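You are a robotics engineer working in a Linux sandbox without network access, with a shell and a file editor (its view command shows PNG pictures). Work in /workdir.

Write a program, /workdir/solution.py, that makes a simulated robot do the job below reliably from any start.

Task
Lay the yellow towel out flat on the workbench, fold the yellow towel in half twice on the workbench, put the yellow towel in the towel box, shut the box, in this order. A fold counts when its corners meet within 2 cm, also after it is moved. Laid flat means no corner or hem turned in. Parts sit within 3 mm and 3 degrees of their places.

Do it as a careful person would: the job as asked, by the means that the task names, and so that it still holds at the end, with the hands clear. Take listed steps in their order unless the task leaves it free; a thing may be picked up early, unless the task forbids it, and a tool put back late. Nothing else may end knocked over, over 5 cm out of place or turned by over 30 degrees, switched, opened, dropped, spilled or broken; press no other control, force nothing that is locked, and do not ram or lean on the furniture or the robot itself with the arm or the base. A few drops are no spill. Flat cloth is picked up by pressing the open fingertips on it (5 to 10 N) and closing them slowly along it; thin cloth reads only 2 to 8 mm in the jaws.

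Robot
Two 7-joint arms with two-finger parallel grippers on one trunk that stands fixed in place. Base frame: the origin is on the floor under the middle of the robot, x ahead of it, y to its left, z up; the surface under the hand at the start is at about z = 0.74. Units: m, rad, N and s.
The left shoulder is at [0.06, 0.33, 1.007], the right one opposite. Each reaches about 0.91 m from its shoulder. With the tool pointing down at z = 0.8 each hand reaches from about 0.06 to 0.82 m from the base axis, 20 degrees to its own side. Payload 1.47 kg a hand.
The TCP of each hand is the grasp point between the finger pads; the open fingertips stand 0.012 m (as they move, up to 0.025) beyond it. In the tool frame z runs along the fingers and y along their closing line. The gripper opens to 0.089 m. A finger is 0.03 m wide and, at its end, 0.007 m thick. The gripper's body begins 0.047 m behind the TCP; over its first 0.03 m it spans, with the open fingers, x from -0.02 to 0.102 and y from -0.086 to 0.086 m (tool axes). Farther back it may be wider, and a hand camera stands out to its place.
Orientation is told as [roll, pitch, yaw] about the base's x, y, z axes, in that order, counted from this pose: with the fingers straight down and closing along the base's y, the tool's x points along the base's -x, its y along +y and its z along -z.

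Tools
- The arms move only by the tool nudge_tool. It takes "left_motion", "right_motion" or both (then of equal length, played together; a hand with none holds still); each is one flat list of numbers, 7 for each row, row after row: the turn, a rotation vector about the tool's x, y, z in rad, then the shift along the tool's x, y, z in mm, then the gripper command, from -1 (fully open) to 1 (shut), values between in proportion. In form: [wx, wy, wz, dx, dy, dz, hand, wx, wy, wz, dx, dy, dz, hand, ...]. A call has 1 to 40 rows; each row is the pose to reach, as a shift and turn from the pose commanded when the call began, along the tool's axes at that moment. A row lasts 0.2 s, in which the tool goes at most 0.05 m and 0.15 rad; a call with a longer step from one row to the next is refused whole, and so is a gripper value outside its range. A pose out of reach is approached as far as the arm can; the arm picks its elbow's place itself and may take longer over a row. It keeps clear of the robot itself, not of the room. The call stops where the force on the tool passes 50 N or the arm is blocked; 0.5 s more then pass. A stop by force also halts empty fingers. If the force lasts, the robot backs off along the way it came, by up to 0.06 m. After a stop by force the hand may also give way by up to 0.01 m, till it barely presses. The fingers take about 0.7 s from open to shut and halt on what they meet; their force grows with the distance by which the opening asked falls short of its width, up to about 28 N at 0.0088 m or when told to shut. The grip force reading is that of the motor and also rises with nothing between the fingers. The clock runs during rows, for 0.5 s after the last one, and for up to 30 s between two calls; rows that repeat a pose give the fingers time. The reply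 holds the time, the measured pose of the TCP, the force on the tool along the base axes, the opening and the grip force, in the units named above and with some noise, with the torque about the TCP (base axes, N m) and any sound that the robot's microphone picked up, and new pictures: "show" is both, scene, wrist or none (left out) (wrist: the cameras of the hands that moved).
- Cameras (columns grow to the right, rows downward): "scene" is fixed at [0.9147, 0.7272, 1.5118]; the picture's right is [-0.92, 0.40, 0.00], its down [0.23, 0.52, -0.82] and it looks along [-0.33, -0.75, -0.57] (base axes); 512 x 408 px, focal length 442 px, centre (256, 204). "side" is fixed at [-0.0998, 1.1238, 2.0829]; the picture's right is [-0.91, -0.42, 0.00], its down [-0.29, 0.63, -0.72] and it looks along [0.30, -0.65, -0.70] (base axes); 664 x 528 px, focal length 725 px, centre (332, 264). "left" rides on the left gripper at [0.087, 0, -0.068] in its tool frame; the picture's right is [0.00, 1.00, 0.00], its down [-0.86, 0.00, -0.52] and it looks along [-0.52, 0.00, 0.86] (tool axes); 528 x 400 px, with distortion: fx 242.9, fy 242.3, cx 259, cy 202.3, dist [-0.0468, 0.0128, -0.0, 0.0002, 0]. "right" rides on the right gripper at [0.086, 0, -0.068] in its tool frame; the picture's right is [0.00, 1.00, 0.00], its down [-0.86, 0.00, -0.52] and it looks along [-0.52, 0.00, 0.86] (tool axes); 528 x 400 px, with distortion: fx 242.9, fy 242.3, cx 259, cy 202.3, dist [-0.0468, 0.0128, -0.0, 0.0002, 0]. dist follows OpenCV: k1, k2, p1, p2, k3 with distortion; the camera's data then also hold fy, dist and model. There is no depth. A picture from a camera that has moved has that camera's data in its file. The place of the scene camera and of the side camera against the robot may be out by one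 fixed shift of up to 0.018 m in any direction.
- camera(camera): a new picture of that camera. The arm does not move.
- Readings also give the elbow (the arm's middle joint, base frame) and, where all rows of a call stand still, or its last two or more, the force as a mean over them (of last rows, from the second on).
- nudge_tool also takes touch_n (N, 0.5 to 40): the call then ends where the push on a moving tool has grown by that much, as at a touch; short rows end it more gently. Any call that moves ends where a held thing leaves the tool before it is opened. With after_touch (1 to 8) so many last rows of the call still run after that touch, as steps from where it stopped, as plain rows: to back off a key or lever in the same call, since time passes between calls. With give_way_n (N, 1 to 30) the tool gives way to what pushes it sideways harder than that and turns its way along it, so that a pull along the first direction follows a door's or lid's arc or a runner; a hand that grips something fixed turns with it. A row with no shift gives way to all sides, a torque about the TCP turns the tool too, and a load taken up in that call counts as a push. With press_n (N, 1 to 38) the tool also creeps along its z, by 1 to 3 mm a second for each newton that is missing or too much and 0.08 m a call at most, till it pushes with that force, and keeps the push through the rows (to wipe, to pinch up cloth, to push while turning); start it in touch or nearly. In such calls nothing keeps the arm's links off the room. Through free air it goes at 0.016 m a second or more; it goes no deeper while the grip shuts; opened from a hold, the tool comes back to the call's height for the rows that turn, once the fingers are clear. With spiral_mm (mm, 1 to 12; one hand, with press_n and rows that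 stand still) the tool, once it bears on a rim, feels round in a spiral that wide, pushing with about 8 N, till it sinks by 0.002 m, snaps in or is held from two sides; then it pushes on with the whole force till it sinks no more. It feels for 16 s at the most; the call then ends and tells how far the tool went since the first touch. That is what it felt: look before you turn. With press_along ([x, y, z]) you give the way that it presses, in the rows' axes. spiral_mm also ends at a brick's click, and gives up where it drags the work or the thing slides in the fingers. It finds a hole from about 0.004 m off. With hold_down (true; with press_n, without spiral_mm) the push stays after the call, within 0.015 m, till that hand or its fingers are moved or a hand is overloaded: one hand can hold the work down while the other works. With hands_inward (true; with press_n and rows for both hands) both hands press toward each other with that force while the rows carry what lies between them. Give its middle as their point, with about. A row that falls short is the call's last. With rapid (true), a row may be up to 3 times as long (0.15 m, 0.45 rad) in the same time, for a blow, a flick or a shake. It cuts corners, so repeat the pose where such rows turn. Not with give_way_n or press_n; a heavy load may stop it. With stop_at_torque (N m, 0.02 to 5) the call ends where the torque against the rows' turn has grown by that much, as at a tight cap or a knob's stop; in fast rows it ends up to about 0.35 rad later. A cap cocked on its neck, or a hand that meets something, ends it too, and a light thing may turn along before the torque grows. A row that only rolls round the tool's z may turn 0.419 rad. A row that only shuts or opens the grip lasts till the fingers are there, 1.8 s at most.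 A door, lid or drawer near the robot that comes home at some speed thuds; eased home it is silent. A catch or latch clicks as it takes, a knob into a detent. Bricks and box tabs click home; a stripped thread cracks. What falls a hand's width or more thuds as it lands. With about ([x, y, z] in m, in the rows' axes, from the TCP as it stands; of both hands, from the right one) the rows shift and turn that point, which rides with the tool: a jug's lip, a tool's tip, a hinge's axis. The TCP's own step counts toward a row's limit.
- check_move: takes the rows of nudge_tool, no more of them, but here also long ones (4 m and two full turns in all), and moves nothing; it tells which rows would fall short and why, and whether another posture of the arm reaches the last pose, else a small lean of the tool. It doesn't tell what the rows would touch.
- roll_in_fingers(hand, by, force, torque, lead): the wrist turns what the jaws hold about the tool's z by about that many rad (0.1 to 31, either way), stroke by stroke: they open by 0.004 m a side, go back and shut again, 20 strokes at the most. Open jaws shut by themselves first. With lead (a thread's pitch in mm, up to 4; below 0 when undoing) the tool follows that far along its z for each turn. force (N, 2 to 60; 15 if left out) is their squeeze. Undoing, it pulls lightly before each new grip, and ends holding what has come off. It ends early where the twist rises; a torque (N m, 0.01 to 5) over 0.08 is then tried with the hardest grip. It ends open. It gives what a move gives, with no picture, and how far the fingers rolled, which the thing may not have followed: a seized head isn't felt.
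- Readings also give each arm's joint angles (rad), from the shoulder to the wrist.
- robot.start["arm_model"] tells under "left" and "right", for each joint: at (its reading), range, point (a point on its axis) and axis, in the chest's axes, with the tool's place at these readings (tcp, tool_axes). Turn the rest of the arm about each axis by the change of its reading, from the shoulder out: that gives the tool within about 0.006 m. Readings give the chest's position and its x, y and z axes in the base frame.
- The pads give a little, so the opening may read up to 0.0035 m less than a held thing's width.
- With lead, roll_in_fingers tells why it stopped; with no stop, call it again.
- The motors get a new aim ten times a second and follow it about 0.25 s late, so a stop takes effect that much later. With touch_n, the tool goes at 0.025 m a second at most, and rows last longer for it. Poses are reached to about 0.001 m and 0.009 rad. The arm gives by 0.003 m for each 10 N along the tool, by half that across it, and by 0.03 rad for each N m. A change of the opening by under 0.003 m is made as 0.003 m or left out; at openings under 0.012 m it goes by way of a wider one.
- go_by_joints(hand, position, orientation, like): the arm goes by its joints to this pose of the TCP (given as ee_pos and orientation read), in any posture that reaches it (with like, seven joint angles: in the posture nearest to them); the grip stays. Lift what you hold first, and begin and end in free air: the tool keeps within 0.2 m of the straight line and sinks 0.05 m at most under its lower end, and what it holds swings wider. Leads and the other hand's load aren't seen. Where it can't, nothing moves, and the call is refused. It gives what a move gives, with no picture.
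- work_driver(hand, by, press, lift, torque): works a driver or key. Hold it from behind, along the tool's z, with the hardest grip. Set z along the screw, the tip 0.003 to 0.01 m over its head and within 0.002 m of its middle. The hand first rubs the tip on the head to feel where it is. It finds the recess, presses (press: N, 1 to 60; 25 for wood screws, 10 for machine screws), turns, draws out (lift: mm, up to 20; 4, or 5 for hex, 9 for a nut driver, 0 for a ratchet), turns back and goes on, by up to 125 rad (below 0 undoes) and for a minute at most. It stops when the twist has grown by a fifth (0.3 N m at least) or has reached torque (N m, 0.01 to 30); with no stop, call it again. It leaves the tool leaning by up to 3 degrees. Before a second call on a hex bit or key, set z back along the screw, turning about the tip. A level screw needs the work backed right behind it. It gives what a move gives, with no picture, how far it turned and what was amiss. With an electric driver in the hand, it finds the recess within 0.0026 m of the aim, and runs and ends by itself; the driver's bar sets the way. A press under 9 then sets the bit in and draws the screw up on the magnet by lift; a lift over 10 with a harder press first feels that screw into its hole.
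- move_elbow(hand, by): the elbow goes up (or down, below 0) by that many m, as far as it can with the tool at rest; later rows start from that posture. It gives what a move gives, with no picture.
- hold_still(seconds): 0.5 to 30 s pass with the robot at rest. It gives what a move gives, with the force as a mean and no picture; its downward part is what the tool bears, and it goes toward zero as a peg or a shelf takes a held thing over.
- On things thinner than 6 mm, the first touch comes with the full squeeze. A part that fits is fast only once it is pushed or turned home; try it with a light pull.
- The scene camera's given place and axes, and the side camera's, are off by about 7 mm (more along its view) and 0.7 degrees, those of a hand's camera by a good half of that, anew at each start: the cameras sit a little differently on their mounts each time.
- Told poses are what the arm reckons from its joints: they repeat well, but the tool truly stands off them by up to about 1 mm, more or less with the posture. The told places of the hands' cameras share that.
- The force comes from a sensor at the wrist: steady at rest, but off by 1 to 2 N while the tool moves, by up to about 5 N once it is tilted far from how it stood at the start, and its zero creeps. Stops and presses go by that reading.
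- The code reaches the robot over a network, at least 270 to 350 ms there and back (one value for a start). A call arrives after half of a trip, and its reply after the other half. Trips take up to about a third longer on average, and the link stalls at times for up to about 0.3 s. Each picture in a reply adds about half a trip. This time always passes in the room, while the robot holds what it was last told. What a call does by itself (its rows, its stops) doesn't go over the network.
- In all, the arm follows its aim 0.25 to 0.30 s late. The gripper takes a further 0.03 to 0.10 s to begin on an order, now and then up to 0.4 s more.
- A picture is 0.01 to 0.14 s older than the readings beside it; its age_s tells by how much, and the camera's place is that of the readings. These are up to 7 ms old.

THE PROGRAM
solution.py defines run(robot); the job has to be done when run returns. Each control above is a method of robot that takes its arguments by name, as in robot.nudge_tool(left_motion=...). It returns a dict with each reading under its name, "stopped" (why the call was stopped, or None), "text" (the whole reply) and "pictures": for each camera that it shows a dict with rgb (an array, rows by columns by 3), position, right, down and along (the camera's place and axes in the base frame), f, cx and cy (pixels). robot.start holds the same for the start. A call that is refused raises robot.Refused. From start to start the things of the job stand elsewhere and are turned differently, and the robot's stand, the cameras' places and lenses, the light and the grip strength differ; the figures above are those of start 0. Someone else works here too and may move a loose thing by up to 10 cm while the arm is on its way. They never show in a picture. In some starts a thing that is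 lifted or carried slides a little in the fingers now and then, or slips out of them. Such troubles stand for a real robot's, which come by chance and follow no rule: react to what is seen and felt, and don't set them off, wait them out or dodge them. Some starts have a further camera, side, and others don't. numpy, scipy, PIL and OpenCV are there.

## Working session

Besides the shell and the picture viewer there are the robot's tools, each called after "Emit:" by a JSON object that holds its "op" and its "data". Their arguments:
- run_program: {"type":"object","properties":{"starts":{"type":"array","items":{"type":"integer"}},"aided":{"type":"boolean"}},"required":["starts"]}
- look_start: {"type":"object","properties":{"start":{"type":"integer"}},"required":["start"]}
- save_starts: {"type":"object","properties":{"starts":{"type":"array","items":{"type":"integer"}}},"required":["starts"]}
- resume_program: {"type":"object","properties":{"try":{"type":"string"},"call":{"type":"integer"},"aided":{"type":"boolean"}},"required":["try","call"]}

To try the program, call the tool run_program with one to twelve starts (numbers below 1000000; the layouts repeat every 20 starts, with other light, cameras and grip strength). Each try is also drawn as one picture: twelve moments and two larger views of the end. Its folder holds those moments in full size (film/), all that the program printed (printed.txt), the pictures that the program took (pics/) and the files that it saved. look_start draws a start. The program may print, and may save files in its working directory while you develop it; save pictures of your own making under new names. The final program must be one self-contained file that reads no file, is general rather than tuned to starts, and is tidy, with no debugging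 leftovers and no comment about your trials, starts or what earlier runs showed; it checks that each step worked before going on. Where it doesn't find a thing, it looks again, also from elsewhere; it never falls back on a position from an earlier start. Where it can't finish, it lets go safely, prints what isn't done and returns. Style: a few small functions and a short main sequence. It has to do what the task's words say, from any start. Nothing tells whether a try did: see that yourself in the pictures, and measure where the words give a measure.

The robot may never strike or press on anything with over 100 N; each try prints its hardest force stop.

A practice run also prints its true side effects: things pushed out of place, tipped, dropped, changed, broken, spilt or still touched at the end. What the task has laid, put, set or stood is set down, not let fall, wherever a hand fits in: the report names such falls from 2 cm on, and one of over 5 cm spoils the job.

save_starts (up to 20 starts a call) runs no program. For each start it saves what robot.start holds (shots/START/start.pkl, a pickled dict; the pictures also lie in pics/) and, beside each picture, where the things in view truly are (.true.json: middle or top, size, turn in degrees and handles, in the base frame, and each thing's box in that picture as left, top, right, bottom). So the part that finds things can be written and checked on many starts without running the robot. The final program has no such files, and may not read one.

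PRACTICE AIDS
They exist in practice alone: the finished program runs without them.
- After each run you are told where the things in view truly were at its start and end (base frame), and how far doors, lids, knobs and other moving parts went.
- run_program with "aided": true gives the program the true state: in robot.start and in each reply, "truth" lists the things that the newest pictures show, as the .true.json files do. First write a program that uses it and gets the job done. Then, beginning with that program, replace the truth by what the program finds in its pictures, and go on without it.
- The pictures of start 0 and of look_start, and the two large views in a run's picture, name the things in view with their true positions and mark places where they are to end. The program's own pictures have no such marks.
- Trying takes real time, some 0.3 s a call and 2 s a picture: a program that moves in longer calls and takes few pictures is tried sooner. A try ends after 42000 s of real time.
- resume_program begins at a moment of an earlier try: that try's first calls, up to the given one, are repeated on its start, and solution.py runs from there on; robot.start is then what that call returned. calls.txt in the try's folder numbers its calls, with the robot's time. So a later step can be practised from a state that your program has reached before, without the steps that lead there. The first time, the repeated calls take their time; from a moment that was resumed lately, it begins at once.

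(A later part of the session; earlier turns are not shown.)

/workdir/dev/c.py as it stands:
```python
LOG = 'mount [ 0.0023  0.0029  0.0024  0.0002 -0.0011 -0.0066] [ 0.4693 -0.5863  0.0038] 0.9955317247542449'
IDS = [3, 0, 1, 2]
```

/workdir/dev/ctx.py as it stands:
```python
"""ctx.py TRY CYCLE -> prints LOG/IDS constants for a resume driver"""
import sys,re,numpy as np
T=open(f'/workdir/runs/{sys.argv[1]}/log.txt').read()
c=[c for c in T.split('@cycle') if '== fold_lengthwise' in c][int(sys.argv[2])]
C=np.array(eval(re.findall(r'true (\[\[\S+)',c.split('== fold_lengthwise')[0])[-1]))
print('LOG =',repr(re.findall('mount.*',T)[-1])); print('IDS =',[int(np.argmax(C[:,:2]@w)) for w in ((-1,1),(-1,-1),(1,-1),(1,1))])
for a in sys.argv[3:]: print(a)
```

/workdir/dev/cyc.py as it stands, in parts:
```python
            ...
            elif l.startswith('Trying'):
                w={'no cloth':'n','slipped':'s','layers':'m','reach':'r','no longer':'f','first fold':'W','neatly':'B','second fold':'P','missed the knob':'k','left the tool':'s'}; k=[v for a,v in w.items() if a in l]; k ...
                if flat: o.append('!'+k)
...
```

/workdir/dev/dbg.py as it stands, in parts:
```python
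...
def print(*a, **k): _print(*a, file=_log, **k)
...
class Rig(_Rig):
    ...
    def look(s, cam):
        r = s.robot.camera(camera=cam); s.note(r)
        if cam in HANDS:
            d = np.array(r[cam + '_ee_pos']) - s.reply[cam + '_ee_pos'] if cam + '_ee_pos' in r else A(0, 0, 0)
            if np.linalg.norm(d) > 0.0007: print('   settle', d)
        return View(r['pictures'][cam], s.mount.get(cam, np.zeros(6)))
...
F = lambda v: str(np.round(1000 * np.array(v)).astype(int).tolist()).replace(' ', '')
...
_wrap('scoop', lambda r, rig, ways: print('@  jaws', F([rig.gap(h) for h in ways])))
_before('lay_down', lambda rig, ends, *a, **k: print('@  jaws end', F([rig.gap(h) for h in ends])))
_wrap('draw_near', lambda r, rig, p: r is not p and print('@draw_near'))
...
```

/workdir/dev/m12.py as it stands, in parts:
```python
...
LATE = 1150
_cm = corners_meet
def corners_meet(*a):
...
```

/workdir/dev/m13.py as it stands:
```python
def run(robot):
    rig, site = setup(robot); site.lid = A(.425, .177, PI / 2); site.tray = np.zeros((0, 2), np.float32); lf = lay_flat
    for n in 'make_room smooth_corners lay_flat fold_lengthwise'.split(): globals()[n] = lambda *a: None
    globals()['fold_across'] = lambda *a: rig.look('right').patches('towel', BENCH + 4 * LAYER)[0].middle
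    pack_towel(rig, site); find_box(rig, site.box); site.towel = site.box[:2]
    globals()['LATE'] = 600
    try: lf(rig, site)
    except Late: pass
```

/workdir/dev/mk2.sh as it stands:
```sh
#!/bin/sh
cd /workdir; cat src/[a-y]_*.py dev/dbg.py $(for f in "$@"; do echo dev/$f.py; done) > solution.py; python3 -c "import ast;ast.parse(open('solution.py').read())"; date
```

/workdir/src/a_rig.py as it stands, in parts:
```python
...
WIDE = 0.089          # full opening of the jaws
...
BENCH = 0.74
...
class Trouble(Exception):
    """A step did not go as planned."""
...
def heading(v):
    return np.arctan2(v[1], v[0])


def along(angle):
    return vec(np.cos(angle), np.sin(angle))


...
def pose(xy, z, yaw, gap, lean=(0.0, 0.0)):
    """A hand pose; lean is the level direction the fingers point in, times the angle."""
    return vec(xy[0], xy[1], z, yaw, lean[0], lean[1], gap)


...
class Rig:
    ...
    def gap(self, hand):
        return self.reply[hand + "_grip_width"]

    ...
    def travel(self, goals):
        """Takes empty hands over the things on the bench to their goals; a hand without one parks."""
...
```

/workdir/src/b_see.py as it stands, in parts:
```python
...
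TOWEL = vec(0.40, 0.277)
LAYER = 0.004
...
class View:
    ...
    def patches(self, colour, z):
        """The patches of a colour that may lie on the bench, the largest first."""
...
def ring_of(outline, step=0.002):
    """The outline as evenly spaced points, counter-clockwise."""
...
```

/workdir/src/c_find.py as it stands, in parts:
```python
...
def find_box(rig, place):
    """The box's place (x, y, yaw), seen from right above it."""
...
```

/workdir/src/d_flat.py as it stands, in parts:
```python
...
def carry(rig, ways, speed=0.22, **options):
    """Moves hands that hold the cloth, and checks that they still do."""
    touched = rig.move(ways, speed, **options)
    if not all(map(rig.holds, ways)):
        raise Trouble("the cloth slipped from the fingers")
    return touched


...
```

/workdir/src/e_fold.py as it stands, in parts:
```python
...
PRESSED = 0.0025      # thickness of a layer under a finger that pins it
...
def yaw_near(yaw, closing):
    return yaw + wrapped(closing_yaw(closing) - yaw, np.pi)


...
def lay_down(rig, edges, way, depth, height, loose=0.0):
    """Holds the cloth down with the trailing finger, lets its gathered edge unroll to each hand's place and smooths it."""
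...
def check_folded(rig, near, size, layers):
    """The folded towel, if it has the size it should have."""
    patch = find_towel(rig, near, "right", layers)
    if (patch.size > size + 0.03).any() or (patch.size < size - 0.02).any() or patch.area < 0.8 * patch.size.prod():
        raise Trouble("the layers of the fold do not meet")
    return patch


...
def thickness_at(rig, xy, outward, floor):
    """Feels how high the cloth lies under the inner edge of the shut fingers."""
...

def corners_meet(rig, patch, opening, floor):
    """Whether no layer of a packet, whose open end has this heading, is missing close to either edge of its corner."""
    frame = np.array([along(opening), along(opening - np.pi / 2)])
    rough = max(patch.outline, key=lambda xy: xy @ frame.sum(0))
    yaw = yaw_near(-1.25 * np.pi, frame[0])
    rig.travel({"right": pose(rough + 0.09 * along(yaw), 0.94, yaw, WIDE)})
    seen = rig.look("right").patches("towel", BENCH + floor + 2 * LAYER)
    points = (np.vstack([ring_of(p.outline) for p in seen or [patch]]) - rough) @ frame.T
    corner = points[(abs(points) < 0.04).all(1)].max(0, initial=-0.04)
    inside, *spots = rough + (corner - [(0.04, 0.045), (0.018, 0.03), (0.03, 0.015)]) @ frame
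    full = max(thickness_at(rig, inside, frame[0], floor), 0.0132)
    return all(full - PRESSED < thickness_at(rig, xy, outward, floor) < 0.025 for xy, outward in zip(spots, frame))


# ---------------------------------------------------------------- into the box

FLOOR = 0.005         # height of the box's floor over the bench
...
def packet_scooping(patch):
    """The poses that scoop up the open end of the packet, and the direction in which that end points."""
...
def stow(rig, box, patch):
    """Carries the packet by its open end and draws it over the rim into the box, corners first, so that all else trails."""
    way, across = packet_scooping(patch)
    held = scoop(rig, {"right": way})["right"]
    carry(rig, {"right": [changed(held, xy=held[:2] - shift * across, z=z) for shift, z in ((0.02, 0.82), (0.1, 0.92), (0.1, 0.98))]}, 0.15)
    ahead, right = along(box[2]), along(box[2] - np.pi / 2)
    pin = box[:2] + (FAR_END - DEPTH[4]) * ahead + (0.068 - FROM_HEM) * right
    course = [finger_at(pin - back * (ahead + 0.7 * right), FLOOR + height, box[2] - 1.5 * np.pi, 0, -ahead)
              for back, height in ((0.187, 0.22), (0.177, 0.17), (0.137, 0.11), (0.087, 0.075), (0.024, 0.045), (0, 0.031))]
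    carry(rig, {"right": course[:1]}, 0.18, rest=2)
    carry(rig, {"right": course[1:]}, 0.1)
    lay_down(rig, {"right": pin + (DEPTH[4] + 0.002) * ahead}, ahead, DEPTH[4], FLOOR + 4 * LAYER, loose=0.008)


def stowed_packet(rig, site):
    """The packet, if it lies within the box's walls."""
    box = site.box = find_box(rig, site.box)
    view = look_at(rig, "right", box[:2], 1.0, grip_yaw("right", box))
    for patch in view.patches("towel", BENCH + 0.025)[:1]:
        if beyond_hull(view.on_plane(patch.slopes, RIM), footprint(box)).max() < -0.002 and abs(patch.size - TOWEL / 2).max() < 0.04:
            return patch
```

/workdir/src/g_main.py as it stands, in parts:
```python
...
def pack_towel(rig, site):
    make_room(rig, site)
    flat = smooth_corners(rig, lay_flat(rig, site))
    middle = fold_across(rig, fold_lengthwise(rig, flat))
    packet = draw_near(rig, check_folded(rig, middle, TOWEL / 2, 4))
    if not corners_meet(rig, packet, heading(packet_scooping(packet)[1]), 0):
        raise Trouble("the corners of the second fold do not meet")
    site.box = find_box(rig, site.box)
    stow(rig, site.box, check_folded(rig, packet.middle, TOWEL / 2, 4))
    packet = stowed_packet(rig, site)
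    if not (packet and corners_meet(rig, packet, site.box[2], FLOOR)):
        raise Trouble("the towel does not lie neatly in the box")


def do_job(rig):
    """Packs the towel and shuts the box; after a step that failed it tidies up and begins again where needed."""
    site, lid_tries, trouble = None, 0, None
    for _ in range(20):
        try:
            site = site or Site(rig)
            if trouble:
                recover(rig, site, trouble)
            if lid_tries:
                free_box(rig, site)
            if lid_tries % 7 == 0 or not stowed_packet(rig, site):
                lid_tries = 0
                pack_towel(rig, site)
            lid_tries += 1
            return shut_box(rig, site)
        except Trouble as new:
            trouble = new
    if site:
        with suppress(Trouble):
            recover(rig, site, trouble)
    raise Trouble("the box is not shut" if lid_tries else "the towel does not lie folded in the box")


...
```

```bash
cd /workdir; cp -r src src_bak_ctx11; python3 - <<'E'
import re
p='src/e_fold.py'; s=open(p).read()
old=s[s.index('def corners_meet'):s.index('# ---------------------------------------------------------------- into the box')]
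new='''def check_corners(rig, patch, opening, floor, least=0.0132):
    """Feels that no layer is missing near the corner of a packet whose open end has this heading; returns its thickness."""
    frame = np.array([along(opening), along(opening - np.pi / 2)])
    rough = max(patch.outline, key=lambda xy: xy @ frame.sum(0))
    yaw = yaw_near(-1.25 * np.pi, frame[0])
    rig.travel({"right": pose(rough + 0.09 * along(yaw), 0.94, yaw, WIDE)})
    seen = rig.look("right").patches("towel", BENCH + floor + 2 * LAYER)
    points = (np.vstack([ring_of(p.outline) for p in seen or [patch]]) - rough) @ frame.T
    corner = points[(abs(points) < 0.04).all(1)].max(0, initial=-0.04)
    inside, *spots = rough + (corner - [(0.04, 0.045), (0.018, 0.03), (0.03, 0.015)]) @ frame
    full = max(thickness_at(rig, inside, frame[0], floor), least)
    if not all(full - PRESSED < thickness_at(rig, xy, outward, floor) < 0.025 for xy, outward in zip(spots, frame)):
        raise Trouble("the corners of the folds do not meet")
    return full


'''
s=s.replace(old,new)
s=s.replace('''    carry(rig, {"right": course[1:]}, 0.1)
    lay_down(rig, {"right": pin''','''    carry(rig, {"right": course[1:]}, 0.1)
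    if rig.gap("right") < 0.0112:
        raise Trouble("a layer of the packet slipped from the fingers")
    lay_down(rig, {"right": pin''')
open(p,'w').write(s)
p='src/g_main.py'; s=open(p).read()
old=s[s.index('    if not corners_meet(rig, packet, heading'):s.index('def do_job')]
new='''    thickness = check_corners(rig, packet, heading(packet_scooping(packet)[1]), 0)
    site.box = find_box(rig, site.box)
    stow(rig, site.box, check_folded(rig, packet.middle, TOWEL / 2, 4))
    packet = stowed_packet(rig, site)
    if not packet:
        raise Trouble("the towel does not lie neatly in the box")
    check_corners(rig, packet, site.box[2], FLOOR, thickness)


'''
s=s.replace(old,new); open(p,'w').write(s)
p='dev/m12.py'; s=open(p).read()
old=s[s.index('_cm = corners_meet'):s.index('def run')]
new='''_cm = check_corners
def check_corners(*a):
    """logs both probes always"""
    global all
    import builtins
    def all(g):
        print('@  meet', builtins.all(list(g))); return True
    try: return _cm(*a)
    finally: del all
'''
s=s.replace(old,new); open(p,'w').write(s)
p='dev/dbg.py'; s=open(p).read()
s=s.replace("print('@  jaws end', F([rig.gap(h) for h in ends]))","print('@  jaws end', F([rig.gap(h) for h in ends]))")
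open(p,'w').write(s)
p='dev/cyc.py'; s=open(p).read()
s=s.replace("w={'no cloth':'n',","w={'a layer of':'L','corners of the folds':'P','no cloth':'n',")
open(p,'w').write(s)
E
grep -h "carried\]" runs/06[359]_*/log.txt | grep -o "w=0.01[0-3][0-9]*" | sort | uniq -c | tr '\n' ' '; echo; grep -n "corners_meet" src/* dev/m1[235].py dev/dbg.py; python3 dev/ctx.py 065_start80 0 D4=.066 > dev/c.py; dev/mk2.sh m12 m15 m13 c
```

```text
      7 w=0.0101      20 w=0.0104       8 w=0.0105       7 w=0.0106       5 w=0.0107       3 w=0.0108      10 w=0.0109       3 w=0.0111       9 w=0.0112       1 w=0.0113       3 w=0.0115       8 w=0.0116       3 w=0.0117       9 w=0.0119      13 w=0.012       3 w=0.0121       4 w=0.0122      10 w=0.0123      12 w=0.0124      24 w=0.0125      18 w=0.0127      27 w=0.0128      11 w=0.0129       2 w=0.013       5 w=0.0131      16 w=0.0132      32 w=0.0133       1 w=0.0134       2 w=0.0135      18 w=0.0136      17 w=0.0137       8 w=0.0139 
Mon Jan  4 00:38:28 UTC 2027
```

```bash
cd /workdir; python3 - <<'E'
import glob,re
for f in sorted(glob.glob('runs/06[359]_*/log.txt')):
    for c in open(f).read().split('== stow\n')[1:]:
        c=c.split('@cycle')[0]
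        w=re.findall(r'carried.*?w=(\S+)',c.split('jaws end')[0])
        b=re.findall(r'@box .*',c)
        if w and float(w[-1])<.0128: print(f[5:16],w,b[0][7:60] if b else '')
E
```

```text
063_start64 ['0.0127', '0.0121', '0.0121']  A2 [-8,7,2] B2 [-4,8,7] B1 [-10,8,14] MAX 13 zA1 5 t
063_start64 ['0.0139', '0.0127', '0.0127']  A2 [-7,-3,6] B2 [-13,10,8] B1 [4,3,12] MAX 18 zA1 5 
063_start67 ['0.0132', '0.012', '0.012']  A2 [-4,-4,5] B2 [-10,12,7] B1 [-12,-6,18] MAX 18 zA1
063_start67 ['0.0132', '0.0125', '0.0125']  A2 [-3,-3,6] B2 [-3,5,11] B1 [-6,-3,19] MAX 9 zA1 5 
063_start68 ['0.0112', '0.0099', '0.0099']  A2 [-4,26,0] B2 [-9,37,9] B1 [7,22,14] MAX 38 zA1 5 
063_start69 ['0.0128', '0.0124', '0.0124']  A2 [-14,1,6] B2 [-4,-3,14] B1 [-4,-4,20] MAX 14 zA1 
063_start70 ['0.0131', '0.0127', '0.0127']  A2 [-6,6,2] B2 [-10,8,7] B1 [-11,5,21] MAX 13 zA1 9 
063_start70 ['0.0127', '0.0123', '0.0123']  A2 [11,10,2] B2 [10,9,8] B1 [9,3,21] MAX 15 zA1 5 to
063_start74 ['0.0128', '0.0125', '0.0125']  A2 [-5,-1,6] B2 [-5,13,15] B1 [5,-3,17] MAX 19 zA1 5
063_start76 ['0.0139', '0.0081', '0.0081']  A2 [180,93,5] B2-B1 [-6,12,-3] zA1 0 top 63 t=510
063_start76 ['0.0136', '0.0125', '0.0125']  A2 [3,-1,5] B2 [-2,-2,12] B1 [-16,-8,21] MAX 20 zA1 
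063_start79 ['0.0133', '0.0125', '0.0125']  A2 [-6,8,2] B2 [-5,10,11] B1 [-10,6,19] MAX 12 zA1 5
063_start79 ['0.0107', '0.0104', '0.0104']  A2 [203,116,5] B2-B1 [-11,12,0] zA1 0 top 61 t=737
065_start63 ['0.0115', '0.0093', '0.0093']  A2 [211,82,5] B2-B1 [-7,-1,-5] zA1 0 top 63 t=1018
065_start71 ['0.0131', '0.0124', '0.0124']  A2 [-3,9,3] B2 [-5,13,11] B1 [-13,-3,18] MAX 18 zA1 
065_start72 ['0.014', '0.0127', '0.0127']  A2 [0,-1,6] B2 [-5,14,10] B1 [0,-2,22] MAX 17 zA1 5 
065_start72 ['0.0115', '0.0112', '0.0112']  A2 [180,107,5] B2-B1 [-5,5,-4] zA1 0 top 60 t=652
065_start75 ['0.0128', '0.0125', '0.0125']  A2 [-4,8,3] B2 [-1,15,11] B1 [-6,-2,19] MAX 18 zA1 5
065_start77 ['0.0143', '0.0123', '0.0123']  A2 [-4,3,4] B2 [2,-3,13] B1 [-6,8,11] MAX 14 zA1 5 t
065_start77 ['0.0128', '0.0123', '0.0123']  A2 [-1,-1,6] B2 [2,-1,11] B1 [5,-6,21] MAX 8 zA1 5 t
065_start78 ['0.0108', '0.0105', '0.0105']  A2 [-8,24,0] B2 [-5,31,4] B1 [-6,30,14] MAX 31 zA1 5
065_start80 ['0.0109', '0.0106', '0.0106']  A2 [1,37,0] B2 [4,40,5] B1 [0,28,14] MAX 40 zA1 5 to
065_start80 ['0.0106', '0.0099', '0.0099']  A2 [9,46,0] B2 [11,62,0] B1 [13,63,6] MAX 64 zA1 5 t
065_start80 ['0.0119', '0.0109', '0.0109']  A2 [-7,18,0] B2 [-5,24,3] B1 [-8,26,14] MAX 27 zA1 5
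065_start82 ['0.0112', '0.0099', '0.0099']  A2 [152,82,-12] B2-B1 [0,6,-8] zA1 17 top 66 t=408
065_start82 ['0.0128', '0.008', '0.008']  A2 [-4,-2,8] B2 [-17,27,10] B1 [-2,8,13] MAX 32 zA1 
065_start89 ['0.0108', '0.0104', '0.0104']  A2 [4,16,0] B2 [7,27,0] B1 [3,21,19] MAX 28 zA1 5 to
065_start89 ['0.0104', '0.0104', '0.0104']  A2 [2,31,0] B2 [10,37,4] B1 [10,28,17] MAX 38 zA1 5 
065_start94 ['0.0104', '0.0101', '0.0101']  A2 [216,97,5] B2-B1 [-6,23,-1] zA1 0 top 66 t=400
065_start94 ['0.0097', '0.0086', '0.0086']  A2 [-3,5,5] B2 [-7,28,2] B1 [7,20,21] MAX 29 zA1 5 t
069_start83 ['0.0139', '0.0127', '0.0127']  A2 [2,-4,8] B2 [-10,23,9] B1 [-1,5,20] MAX 30 zA1 5 
069_start86 ['0.0152', '0.0124', '0.0116']  A2 [12,-1,4] B2 [10,10,8] B1 [12,7,14] MAX 14 zA1 5 
069_start86 ['0.0128', '0.0124', '0.0124'] 
069_start87 ['0.0135', '0.0125', '0.0125']  A2 [11,6,0] B2 [16,11,3] B1 [19,12,12] MAX 22 zA1 5 
069_start91 ['0.0132', '0.012', '0.012']  A2 [-9,1,6] B2 [-14,16,11] B1 [-2,-2,20] MAX 22 zA1 
```

```bash
cd /workdir; sed -i 's/rig.gap("right") < 0.0112/rig.gap("right") < 0.0115/' src/e_fold.py; python3 dev/ctx.py 065_start80 0 D4=.072 > dev/c.py; sed -i 's/globals()\[.LATE.\] = 600/globals()["LATE"] = 300/' dev/m13.py; dev/mk2.sh m12 m15 m13 c; cat dev/c.py | cut -c1-200 | tail -3
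```

```text
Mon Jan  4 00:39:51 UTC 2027
LOG = 'mount [ 0.0023  0.0029  0.0024  0.0002 -0.0011 -0.0066] [ 0.4693 -0.5863  0.0038] 0.9955317247542449'
IDS = [3, 0, 1, 2]
D4=.072
```

Emit:
{"op": "resume_program", "data": {"try": "065_start80", "call": 124, "aided": true}}

```text
start 80: the program ran to its end; ended at 447 s after 53 calls; force stops 0; side effects: none; picture: runs/071_start80/film.png
truly, at the start (base frame, m): yellow towel middle [0.739, 0.195, 0.762], its own corners [[0.768, 0.141, 0.76], [0.842, 0.264, 0.796], [0.641, 0.281, 0.776], [0.644, 0.102, 0.747]], 32% lying open; workbench top [0.647, -0.245, 0.74], turned -90.0 degrees; towel box top [0.467, -0.585, 0.745], turned -90.0 degrees; towel box lid middle [0.425, 0.177, 0.757], turned -1.0 degrees; drip tray middle [0.74, 0.192, 0.754], turned -89.0 degrees
truly, at the end (base frame, m): yellow towel middle [0.465, -0.585, 0.757], its own corners [[0.565, -0.649, 0.759], [0.562, -0.642, 0.766], [0.552, -0.656, 0.748], [0.563, -0.651, 0.749]], 27% lying open; workbench top [0.647, -0.245, 0.74], turned -90.0 degrees; towel box top [0.467, -0.585, 0.745], turned -90.0 degrees; towel box lid middle [0.425, 0.177, 0.757], turned -1.0 degrees; towel box middle [0.467, -0.585, 0.767], turned -90.0 degrees
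```

```bash
cd /workdir; cat src/[a-y]_*.py > solution.py; python3 -c "import solution"; wc solution.py
```

```text
 1133  6832 53705 solution.py
```

Emit:
{"op": "run_program", "data": {"starts": [100,101,102,103,104,105,106,107,108,109,110,111]}}

```text
start 100: the program ran to its end; ended at 410 s after 158 calls; force stops 0; side effects: none; picture: runs/072_start100/film.png
truly, at the start (base frame, m): yellow towel middle [0.739, 0.195, 0.762], its own corners [[0.768, 0.141, 0.76], [0.842, 0.264, 0.796], [0.641, 0.281, 0.776], [0.644, 0.102, 0.747]], 32% lying open; workbench top [0.647, -0.245, 0.74], turned -90.0 degrees; towel box top [0.467, -0.585, 0.745], turned -90.0 degrees; towel box lid middle [0.425, 0.177, 0.757], turned -1.0 degrees; towel box middle [0.467, -0.585, 0.767], turned -90.0 degrees
truly, at the end (base frame, m): yellow towel middle [0.461, -0.587, 0.758], its own corners [[0.555, -0.657, 0.76], [0.55, -0.654, 0.771], [0.552, -0.666, 0.748], [0.553, -0.655, 0.754]], 28% lying open; workbench top [0.647, -0.245, 0.74], turned -90.0 degrees; towel box top [0.467, -0.585, 0.745], turned -90.0 degrees; towel box lid middle [0.467, -0.585, 0.805], turned 90.0 degrees; towel box middle [0.467, -0.585, 0.767], turned -90.0 degrees
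The towel lies folded in the shut box.

start 101: the program ran to its end; ended at 436 s after 170 calls; force stops 0; side effects: none; picture: runs/072_start101/film.png
truly, at the start (base frame, m): yellow towel middle [0.69, 0.242, 0.762], its own corners [[0.717, 0.187, 0.76], [0.795, 0.307, 0.796], [0.594, 0.331, 0.776], [0.592, 0.151, 0.747]], 33% lying open; workbench top [0.597, -0.195, 0.74], turned -90.0 degrees; towel box top [0.417, -0.535, 0.745], turned -90.0 degrees; towel box lid middle [0.366, 0.204, 0.757], turned 8.0 degrees; towel box middle [0.417, -0.535, 0.767], turned -90.0 degrees
truly, at the end (base frame, m): yellow towel middle [0.415, -0.533, 0.757], its own corners [[0.516, -0.599, 0.759], [0.515, -0.594, 0.77], [0.506, -0.595, 0.748], [0.514, -0.596, 0.754]], 27% lying open; workbench top [0.597, -0.195, 0.74], turned -90.0 degrees; towel box top [0.417, -0.535, 0.745], turned -90.0 degrees; towel box lid middle [0.418, -0.536, 0.805], turned 90.0 degrees; towel box middle [0.417, -0.535, 0.767], turned -90.0 degrees
Trying again: the fingers found no cloth
Trying again: the fingers found no cloth
The towel lies folded in the shut box.

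start 102: the program ran to its end; ended at 866 s after 342 calls; force stops 0; side effects: none; picture: runs/072_start102/film.png
truly, at the start (base frame, m): yellow towel middle [0.661, 0.245, 0.762], its own corners [[0.702, 0.2, 0.76], [0.741, 0.339, 0.796], [0.543, 0.301, 0.776], [0.594, 0.129, 0.747]], 32% lying open; workbench top [0.597, -0.195, 0.74], turned -90.0 degrees; towel box top [0.417, -0.535, 0.745], turned -90.0 degrees; towel box lid middle [0.359, 0.148, 0.757], turned -172.0 degrees; drip tray middle [0.662, 0.242, 0.754], turned -73.0 degrees; towel box middle [0.417, -0.535, 0.767], turned -90.0 degrees
truly, at the end (base frame, m): yellow towel middle [0.438, -0.142, 0.751], its own corners [[0.422, -0.311, 0.743], [0.356, -0.322, 0.751], [0.301, 0.0, 0.752], [0.566, 0.039, 0.75]], 62% lying open; workbench top [0.597, -0.195, 0.74], turned -90.0 degrees; towel box top [0.415, -0.535, 0.745], turned -90.0 degrees; towel box lid middle [0.36, 0.205, 0.757], turned 178.0 degrees; towel box middle [0.415, -0.535, 0.767], turned -90.0 degrees
Trying again: the box is nowhere to be seen
Trying again: the corners of the folds do not meet
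Trying again: a pose is out of reach
Trying again: a pose is out of reach
Trying again: a pose is out of reach
Trying again: a pose is out of reach
Trying again: a pose is out of reach
Trying again: a pose is out of reach
Trying again: a pose is out of reach
Trying again: a pose is out of reach
Trying again: a pose is out of reach
Trying again: a pose is out of reach
Trying again: a pose is out of reach
Trying again: a pose is out of reach
Trying again: a pose is out of reach
Trying again: a pose is out of reach
Trying again: a pose is out of reach
Trying again: a pose is out of reach
Trying again: a pose is out of reach
Trying again: a pose is out of reach
Trying again: a pose is out of reach
Not done: the towel does not lie folded in the box

start 103: the program ran to its end; ended at 1460 s after 544 calls; force stops 0; side effects: none; picture: runs/072_start103/film.png
truly, at the start (base frame, m): yellow towel middle [0.666, 0.242, 0.762], its own corners [[0.704, 0.194, 0.76], [0.755, 0.328, 0.796], [0.554, 0.309, 0.776], [0.589, 0.133, 0.747]], 32% lying open; workbench top [0.647, -0.195, 0.74], turned -90.0 degrees; towel box top [0.467, -0.535, 0.745], turned -90.0 degrees; towel box lid middle [0.397, 0.168, 0.757], turned 10.0 degrees; drip tray middle [0.667, 0.239, 0.754], turned -78.0 degrees
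truly, at the end (base frame, m): yellow towel middle [0.464, -0.533, 0.757], its own corners [[0.554, -0.604, 0.769], [0.557, -0.595, 0.76], [0.557, -0.597, 0.754], [0.565, -0.598, 0.75]], 28% lying open; workbench top [0.647, -0.195, 0.74], turned -90.0 degrees; towel box top [0.467, -0.535, 0.745], turned -90.0 degrees; towel box lid middle [0.467, -0.535, 0.805], turned 90.0 degrees; towel box middle [0.467, -0.535, 0.767], turned -90.0 degrees
Trying again: the fingers missed the knob
Trying again: the fingers found no cloth
Trying again: the fingers found no cloth
Trying again: the fingers found no cloth
Trying again: the hems of the first fold do not meet
Trying again: the corners of the folds do not meet
Trying again: the fingers found no cloth
Trying again: the hems of the first fold do not meet
Trying again: the fingers found no cloth
The towel lies folded in the shut box.

start 104: the program ran to its end; ended at 402 s after 163 calls; force stops 0; side effects: none; picture: runs/072_start104/film.png
truly, at the start (base frame, m): yellow towel middle [0.7, 0.128, 0.762], its own corners [[0.749, 0.092, 0.76], [0.762, 0.235, 0.796], [0.574, 0.162, 0.776], [0.656, 0.002, 0.747]], 32% lying open; workbench top [0.647, -0.245, 0.74], turned -90.0 degrees; towel box top [0.467, -0.585, 0.745], turned -90.0 degrees; towel box lid middle [0.42, 0.114, 0.757], turned 9.0 degrees; drip tray middle [0.702, 0.125, 0.754], turned -63.0 degrees
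truly, at the end (base frame, m): yellow towel middle [0.463, -0.588, 0.758], its own corners [[0.562, -0.65, 0.748], [0.562, -0.652, 0.754], [0.562, -0.649, 0.76], [0.561, -0.639, 0.766]], 25% lying open; workbench top [0.647, -0.245, 0.74], turned -90.0 degrees; towel box lid middle [0.468, -0.586, 0.805], turned 90.0 degrees; towel box middle [0.467, -0.585, 0.767], turned -90.0 degrees
The towel lies folded in the shut box.

start 105: the program ran to its end; ended at 1177 s after 459 calls; force stops 0; side effects: none; picture: runs/072_start105/film.png
truly, at the start (base frame, m): yellow towel middle [0.726, 0.276, 0.762], its own corners [[0.768, 0.231, 0.76], [0.808, 0.369, 0.796], [0.609, 0.333, 0.776], [0.658, 0.161, 0.747]], 32% lying open; workbench top [0.647, -0.095, 0.74], turned -90.0 degrees; towel box top [0.467, -0.435, 0.745], turned -90.0 degrees; towel box lid middle [0.413, 0.275, 0.757], turned 170.0 degrees; drip tray middle [0.727, 0.273, 0.754], turned -74.0 degrees; towel box middle [0.467, -0.435, 0.767], turned -90.0 degrees
truly, at the end (base frame, m): yellow towel middle [0.462, -0.43, 0.758], its own corners [[0.554, -0.504, 0.767], [0.564, -0.492, 0.758], [0.553, -0.493, 0.754], [0.553, -0.5, 0.748]], 27% lying open; workbench top [0.647, -0.095, 0.74], turned -90.0 degrees; towel box top [0.467, -0.435, 0.745], turned -90.0 degrees; towel box lid middle [0.467, -0.437, 0.805], turned -90.0 degrees; towel box middle [0.467, -0.435, 0.767], turned -90.0 degrees
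Trying again: the fingers found no cloth
Trying again: the corners of the folds do not meet
Trying again: the corners of the folds do not meet
Trying again: stopped in row 12 (left hand): the held thing left the tool; the commanded pose is now the measured one
Trying again: the corners of the folds do not meet
The towel lies folded in the shut box.

start 106: the program ran to its end; ended at 2483 s after 902 calls; force stops 0; side effects: none; picture: runs/072_start106/film.png
truly, at the start (base frame, m): yellow towel middle [0.733, 0.271, 0.762], its own corners [[0.734, 0.21, 0.76], [0.856, 0.287, 0.796], [0.683, 0.392, 0.776], [0.606, 0.23, 0.747]], 32% lying open; workbench top [0.647, -0.145, 0.74], turned -90.0 degrees; towel box top [0.467, -0.485, 0.745], turned -90.0 degrees; towel box lid middle [0.395, 0.24, 0.757], turned -172.0 degrees; drip tray middle [0.732, 0.268, 0.754], turned -115.0 degrees
truly, at the end (base frame, m): yellow towel middle [0.468, -0.487, 0.757], its own corners [[0.553, -0.557, 0.77], [0.565, -0.553, 0.759], [0.561, -0.555, 0.754], [0.561, -0.56, 0.748]], 27% lying open; workbench top [0.647, -0.145, 0.74], turned -90.0 degrees; towel box top [0.467, -0.485, 0.745], turned -90.0 degrees; towel box lid middle [0.467, -0.486, 0.805], turned -90.0 degrees; towel box middle [0.467, -0.485, 0.767], turned -90.0 degrees
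Trying again: the fingers found no cloth
Trying again: stopped in row 3 (right hand): the held thing left the tool; the commanded pose is now the measured one
Trying again: the towel does not come to lie flat
Trying again: the corners of the folds do not meet
Trying again: the fingers found no cloth
Trying again: stopped in row 9 (right hand): the held thing left the tool; the commanded pose is now the measured one
Trying again: a layer of the packet slipped from the fingers
Trying again: the corners of the folds do not meet
Trying again: a layer of the packet slipped from the fingers
Trying again: the fingers found no cloth
Trying again: the corners of the folds do not meet
The towel lies folded in the shut box.

start 107: the program ran to its end; ended at 728 s after 273 calls; force stops 0; side effects: none; picture: runs/072_start107/film.png
truly, at the start (base frame, m): yellow towel middle [0.705, 0.293, 0.762], its own corners [[0.748, 0.25, 0.76], [0.782, 0.39, 0.796], [0.585, 0.345, 0.776], [0.642, 0.175, 0.747]], 32% lying open; workbench top [0.647, -0.145, 0.74], turned -90.0 degrees; towel box top [0.467, -0.485, 0.745], turned -90.0 degrees; towel box lid middle [0.405, 0.227, 0.757], turned -8.0 degrees; towel box middle [0.467, -0.485, 0.767], turned -90.0 degrees; drip tray middle [0.706, 0.29, 0.754], turned -71.0 degrees
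truly, at the end (base frame, m): yellow towel middle [0.461, -0.488, 0.757], its own corners [[0.563, -0.552, 0.759], [0.557, -0.542, 0.765], [0.551, -0.557, 0.748], [0.559, -0.554, 0.753]], 26% lying open; workbench top [0.647, -0.145, 0.74], turned -90.0 degrees; towel box top [0.467, -0.485, 0.745], turned -90.0 degrees; towel box lid middle [0.466, -0.486, 0.805], turned 90.0 degrees; towel box middle [0.467, -0.485, 0.767], turned -90.0 degrees
Trying again: stopped in row 10 (right hand): the held thing left the tool; the commanded pose is now the measured one
Trying again: the fingers found no cloth
Trying again: the fingers found no cloth
The towel lies folded in the shut box.

start 108: the program ran to its end; ended at 485 s after 208 calls; force stops 0; side effects: none; picture: runs/072_start108/film.png
truly, at the start (base frame, m): yellow towel middle [0.658, 0.233, 0.762], its own corners [[0.687, 0.179, 0.76], [0.759, 0.304, 0.796], [0.557, 0.317, 0.776], [0.564, 0.137, 0.747]], 32% lying open; workbench top [0.597, -0.195, 0.74], turned -90.0 degrees; towel box top [0.417, -0.535, 0.745], turned -90.0 degrees; towel box lid middle [0.379, 0.177, 0.757], turned -2.0 degrees; drip tray middle [0.658, 0.229, 0.754], turned -87.0 degrees; towel box middle [0.417, -0.535, 0.767], turned -90.0 degrees
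truly, at the end (base frame, m): yellow towel middle [0.411, -0.529, 0.757], its own corners [[0.5, -0.604, 0.768], [0.509, -0.595, 0.755], [0.498, -0.6, 0.754], [0.5, -0.6, 0.748]], 27% lying open; workbench top [0.597, -0.195, 0.74], turned -90.0 degrees; towel box lid middle [0.417, -0.536, 0.805], turned 90.0 degrees; towel box middle [0.416, -0.535, 0.767], turned -90.0 degrees
Trying again: the lid does not sink into the box
The towel lies folded in the shut box.

start 109: the program ran to its end; ended at 1285 s after 483 calls; force stops 0; side effects: none; picture: runs/072_start109/film.png
truly, at the start (base frame, m): yellow towel middle [0.571, 0.186, 0.762], its own corners [[0.602, 0.134, 0.76], [0.67, 0.261, 0.796], [0.468, 0.267, 0.776], [0.481, 0.088, 0.747]], 33% lying open; workbench top [0.597, -0.195, 0.74], turned -90.0 degrees; towel box top [0.417, -0.535, 0.745], turned -90.0 degrees; towel box lid middle [0.344, 0.198, 0.757], turned 0.0 degrees; drip tray middle [0.571, 0.183, 0.754], turned -86.0 degrees
truly, at the end (base frame, m): yellow towel middle [0.418, -0.524, 0.759], its own corners [[0.507, -0.598, 0.762], [0.505, -0.598, 0.769], [0.5, -0.602, 0.748], [0.51, -0.597, 0.75]], 25% lying open; workbench top [0.597, -0.195, 0.74], turned -90.0 degrees; towel box top [0.417, -0.535, 0.745], turned -90.0 degrees; towel box lid middle [0.418, -0.536, 0.805], turned 90.0 degrees; towel box middle [0.417, -0.535, 0.767], turned -90.0 degrees
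Trying again: the fingers found no cloth
Trying again: the fingers found no cloth
Trying again: the corners of the folds do not meet
Trying again: the fingers found no cloth
Trying again: the hems of the first fold do not meet
Trying again: the corners of the folds do not meet
Trying again: the cloth slipped from the fingers
The towel lies folded in the shut box.

start 110: the program ran to its end; ended at 367 s after 162 calls; force stops 0; side effects: none; picture: runs/072_start110/film.png
truly, at the start (base frame, m): yellow towel middle [0.705, 0.164, 0.762], its own corners [[0.698, 0.103, 0.76], [0.829, 0.163, 0.796], [0.672, 0.29, 0.776], [0.574, 0.14, 0.747]], 33% lying open; workbench top [0.697, -0.195, 0.74], turned -90.0 degrees; towel box top [0.517, -0.535, 0.745], turned -90.0 degrees; towel box lid middle [0.436, 0.186, 0.757], turned -2.0 degrees; towel box middle [0.517, -0.535, 0.767], turned -90.0 degrees; drip tray middle [0.703, 0.161, 0.754], turned -123.0 degrees
truly, at the end (base frame, m): yellow towel middle [0.597, -0.122, 0.754], its own corners [[0.579, 0.049, 0.743], [0.549, 0.08, 0.763], [0.498, -0.258, 0.743], [0.562, -0.312, 0.743]], 40% lying open; workbench top [0.697, -0.195, 0.74], turned -90.0 degrees; towel box top [0.517, -0.535, 0.745], turned -90.0 degrees; towel box lid middle [0.436, 0.206, 0.757], turned 1.0 degrees; towel box middle [0.517, -0.535, 0.767], turned -90.0 degrees
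Trying again: the corners of the folds do not meet
Trying again: a pose is out of reach
Trying again: a pose is out of reach
Trying again: a pose is out of reach
Trying again: a pose is out of reach
Trying again: a pose is out of reach
Trying again: a pose is out of reach
Trying again: a pose is out of reach
Trying again: a pose is out of reach
Trying again: a pose is out of reach
Trying again: a pose is out of reach
Trying again: a pose is out of reach
Trying again: a pose is out of reach
Trying again: a pose is out of reach
Trying again: a pose is out of reach
Trying again: a pose is out of reach
Trying again: a pose is out of reach
Trying again: a pose is out of reach
Trying again: a pose is out of reach
Trying again: a pose is out of reach
Trying again: a pose is out of reach
Not done: the towel does not lie folded in the box

start 111: the program ran to its end; ended at 1574 s after 607 calls; force stops 0; side effects: none; picture: runs/072_start111/film.png
truly, at the start (base frame, m): yellow towel middle [0.607, 0.361, 0.762], its own corners [[0.636, 0.308, 0.76], [0.709, 0.431, 0.796], [0.507, 0.446, 0.776], [0.513, 0.267, 0.747]], 32% lying open; workbench top [0.597, -0.095, 0.74], turned -90.0 degrees; towel box top [0.417, -0.435, 0.745], turned -90.0 degrees; towel box lid middle [0.339, 0.215, 0.757], turned 167.0 degrees; drip tray middle [0.607, 0.358, 0.754], turned -88.0 degrees; towel box middle [0.417, -0.435, 0.767], turned -90.0 degrees
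truly, at the end (base frame, m): yellow towel middle [0.415, -0.433, 0.758], its own corners [[0.508, -0.502, 0.763], [0.507, -0.494, 0.768], [0.501, -0.509, 0.748], [0.51, -0.506, 0.752]], 27% lying open; workbench top [0.597, -0.095, 0.74], turned -90.0 degrees; towel box top [0.418, -0.435, 0.745], turned -90.0 degrees; towel box lid middle [0.418, -0.435, 0.805], turned -90.0 degrees; towel box middle [0.418, -0.435, 0.767], turned -90.0 degrees; drip tray middle [0.607, 0.358, 0.754], turned -88.0 degrees
Trying again: the corners of the folds do not meet
Trying again: the corners of the folds do not meet
Trying again: stopped in row 20 (right hand): the held thing left the tool; the commanded pose is now the measured one
Trying again: the corners of the folds do not meet
Trying again: the fingers found no cloth
Trying again: the cloth slipped from the fingers
Trying again: the fingers missed the knob
Trying again: stopped in row 4 (right hand): the held thing left the tool; the commanded pose is now the measured one
The towel lies folded in the shut box.
```

```bash
cd /workdir; ls runs/072_start110; sed -n '132,150p' runs/072_start110/calls.txt | cut -c1-260; echo; sed -n '316,328p' runs/072_start102/calls.txt | cut -c1-260
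```

```text
calls.txt
film
film.png
pics
printed.txt
solution.py
132 322.8 s nudge_tool
133 325.1 s nudge_tool
134 327.2 s nudge_tool
135 329.0 s nudge_tool
136 331.7 s nudge_tool
137 337.1 s nudge_tool
138 338.8 s nudge_tool
139 340.4 s nudge_tool
140 341.5 s nudge_tool
141 342.5 s nudge_tool
142 343.5 s nudge_tool
143 344.5 s nudge_tool
144 345.5 s nudge_tool
145 346.5 s nudge_tool
146 347.5 s nudge_tool
147 348.5 s nudge_tool
148 349.5 s nudge_tool
149 350.5 s nudge_tool
150 351.5 s nudge_tool

316 824.9 s nudge_tool
317 827.8 s nudge_tool
318 829.3 s nudge_tool
319 830.9 s nudge_tool
320 832.7 s nudge_tool
321 833.9 s nudge_tool
322 835.0 s nudge_tool
323 836.0 s nudge_tool
324 837.1 s nudge_tool
325 838.1 s nudge_tool
326 839.3 s nudge_tool
327 840.4 s nudge_tool
328 842.2 s nudge_tool
```

View /workdir/runs/072_start110/film.png

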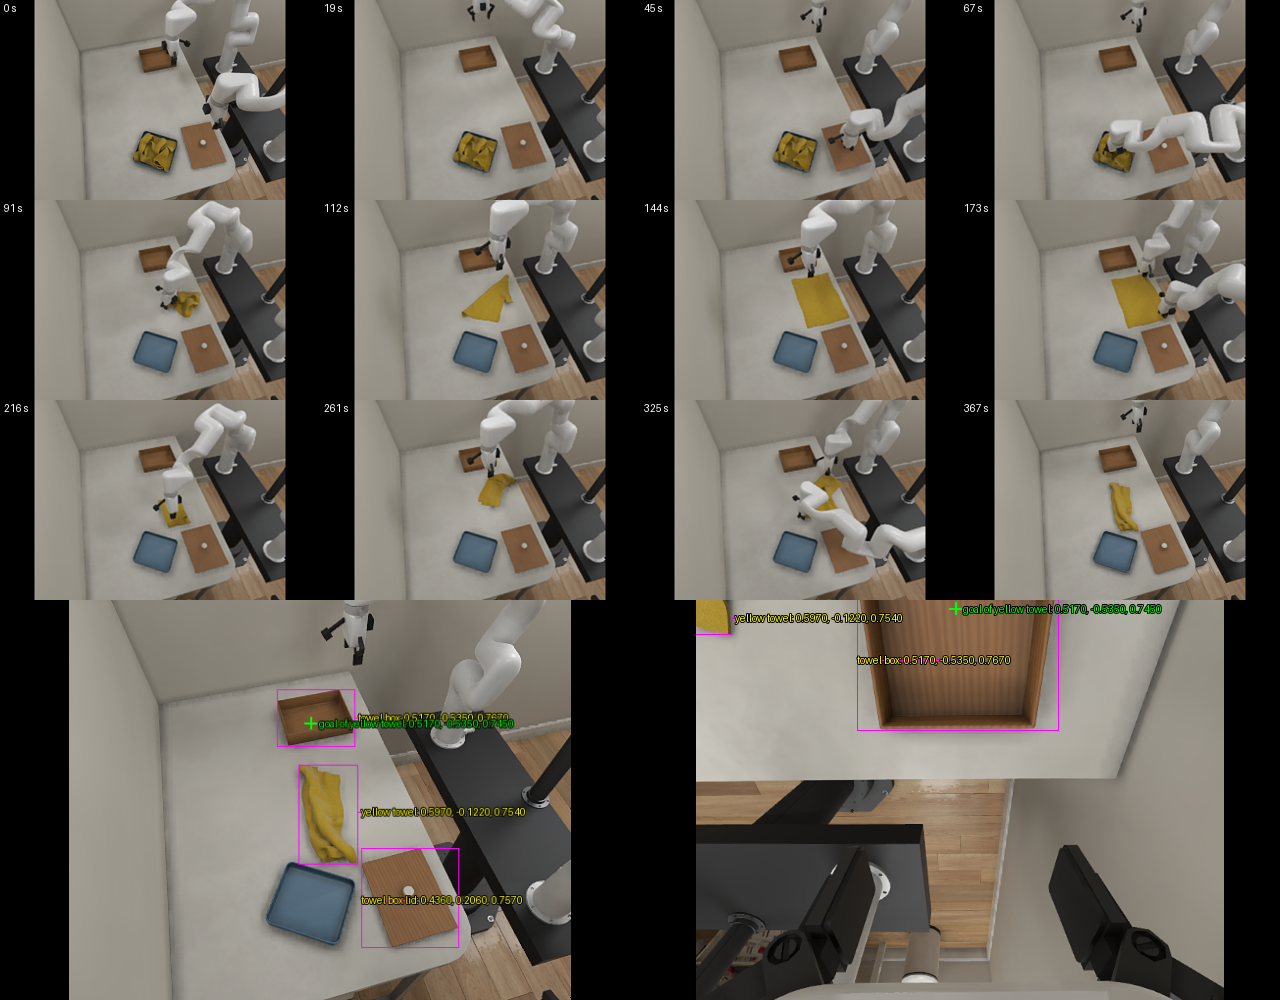

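```bash
cd /workdir; cat > dev/m16.py <<'E'
def run(robot):
    _print(robot.start['text'])
E
dev/mk2.sh m16
```

```text
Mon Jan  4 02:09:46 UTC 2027
```

Emit:
{"op": "resume_program", "data": {"try": "072_start110", "call": 137}}

```text
start 110: the program ran to its end; ended at 337 s after 0 calls; force stops 0; side effects: blot towel is still touched; picture: runs/073_start110/film.png
truly, at the start (base frame, m): yellow towel middle [0.705, 0.164, 0.762], its own corners [[0.698, 0.103, 0.76], [0.829, 0.163, 0.796], [0.672, 0.29, 0.776], [0.574, 0.14, 0.747]], 33% lying open; workbench top [0.697, -0.195, 0.74], turned -90.0 degrees; towel box top [0.517, -0.535, 0.745], turned -90.0 degrees; towel box lid middle [0.436, 0.186, 0.757], turned -2.0 degrees; towel box middle [0.517, -0.535, 0.767], turned -90.0 degrees; drip tray middle [0.703, 0.161, 0.754], turned -123.0 degrees
truly, at the end (base frame, m): yellow towel middle [0.56, -0.168, 0.953], its own corners [[0.571, -0.003, 0.8], [0.549, 0.02, 1.032], [0.567, -0.325, 0.948], [0.527, -0.368, 0.928]], 25% lying open; workbench top [0.697, -0.195, 0.74], turned -90.0 degrees; towel box top [0.517, -0.535, 0.745], turned -90.0 degrees; towel box lid middle [0.436, 0.206, 0.757], turned 1.0 degrees; towel box middle [0.517, -0.535, 0.767], turned -90.0 degrees; drip tray middle [0.703, 0.161, 0.754], turned -123.0 degrees
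time_s: 337.1
left_ee_pos: [0.5485, 0.021, 1.0566]
left_orientation: [0.0, -0.004, 0.792]
left_ft_force: [-1.0, -0.7, -0.3]
left_ft_torque: [0.05, -0.15, 0.05]
left_grip_width: 0.0043
left_gripper_force: 16.1
left_joint angles: [2.897, -1.042, -1.391, 1.232, -1.11, 1.892, -1.237]
left_elbow: [0.3129, 0.3399, 1.163]
right_ee_pos: [0.5506, -0.3294, 1.0565]
right_orientation: [-0.005, 0.0, -0.79]
right_ft_force: [-0.4, 0.1, -0.1]
right_ft_torque: [0.05, -0.03, -0.11]
right_grip_width: 0.0048
right_gripper_force: 24.9
right_joint angles: [0.284, 0.042, -0.288, 1.735, 0.009, 1.368, -2.358]
right_elbow: [0.1241, -0.3271, 1.2979]
left joints allow a turn about the tool's z of: [1.745, -4.538]
right joints allow a turn about the tool's z of: [5.411, -0.698]
chest position: [0.0, -0.0, 1.007]
chest axes: [[1.0, 0.0, 0.0], [0.0, 1.0, 0.0], [0.0, 0.0, 1.0]]
```

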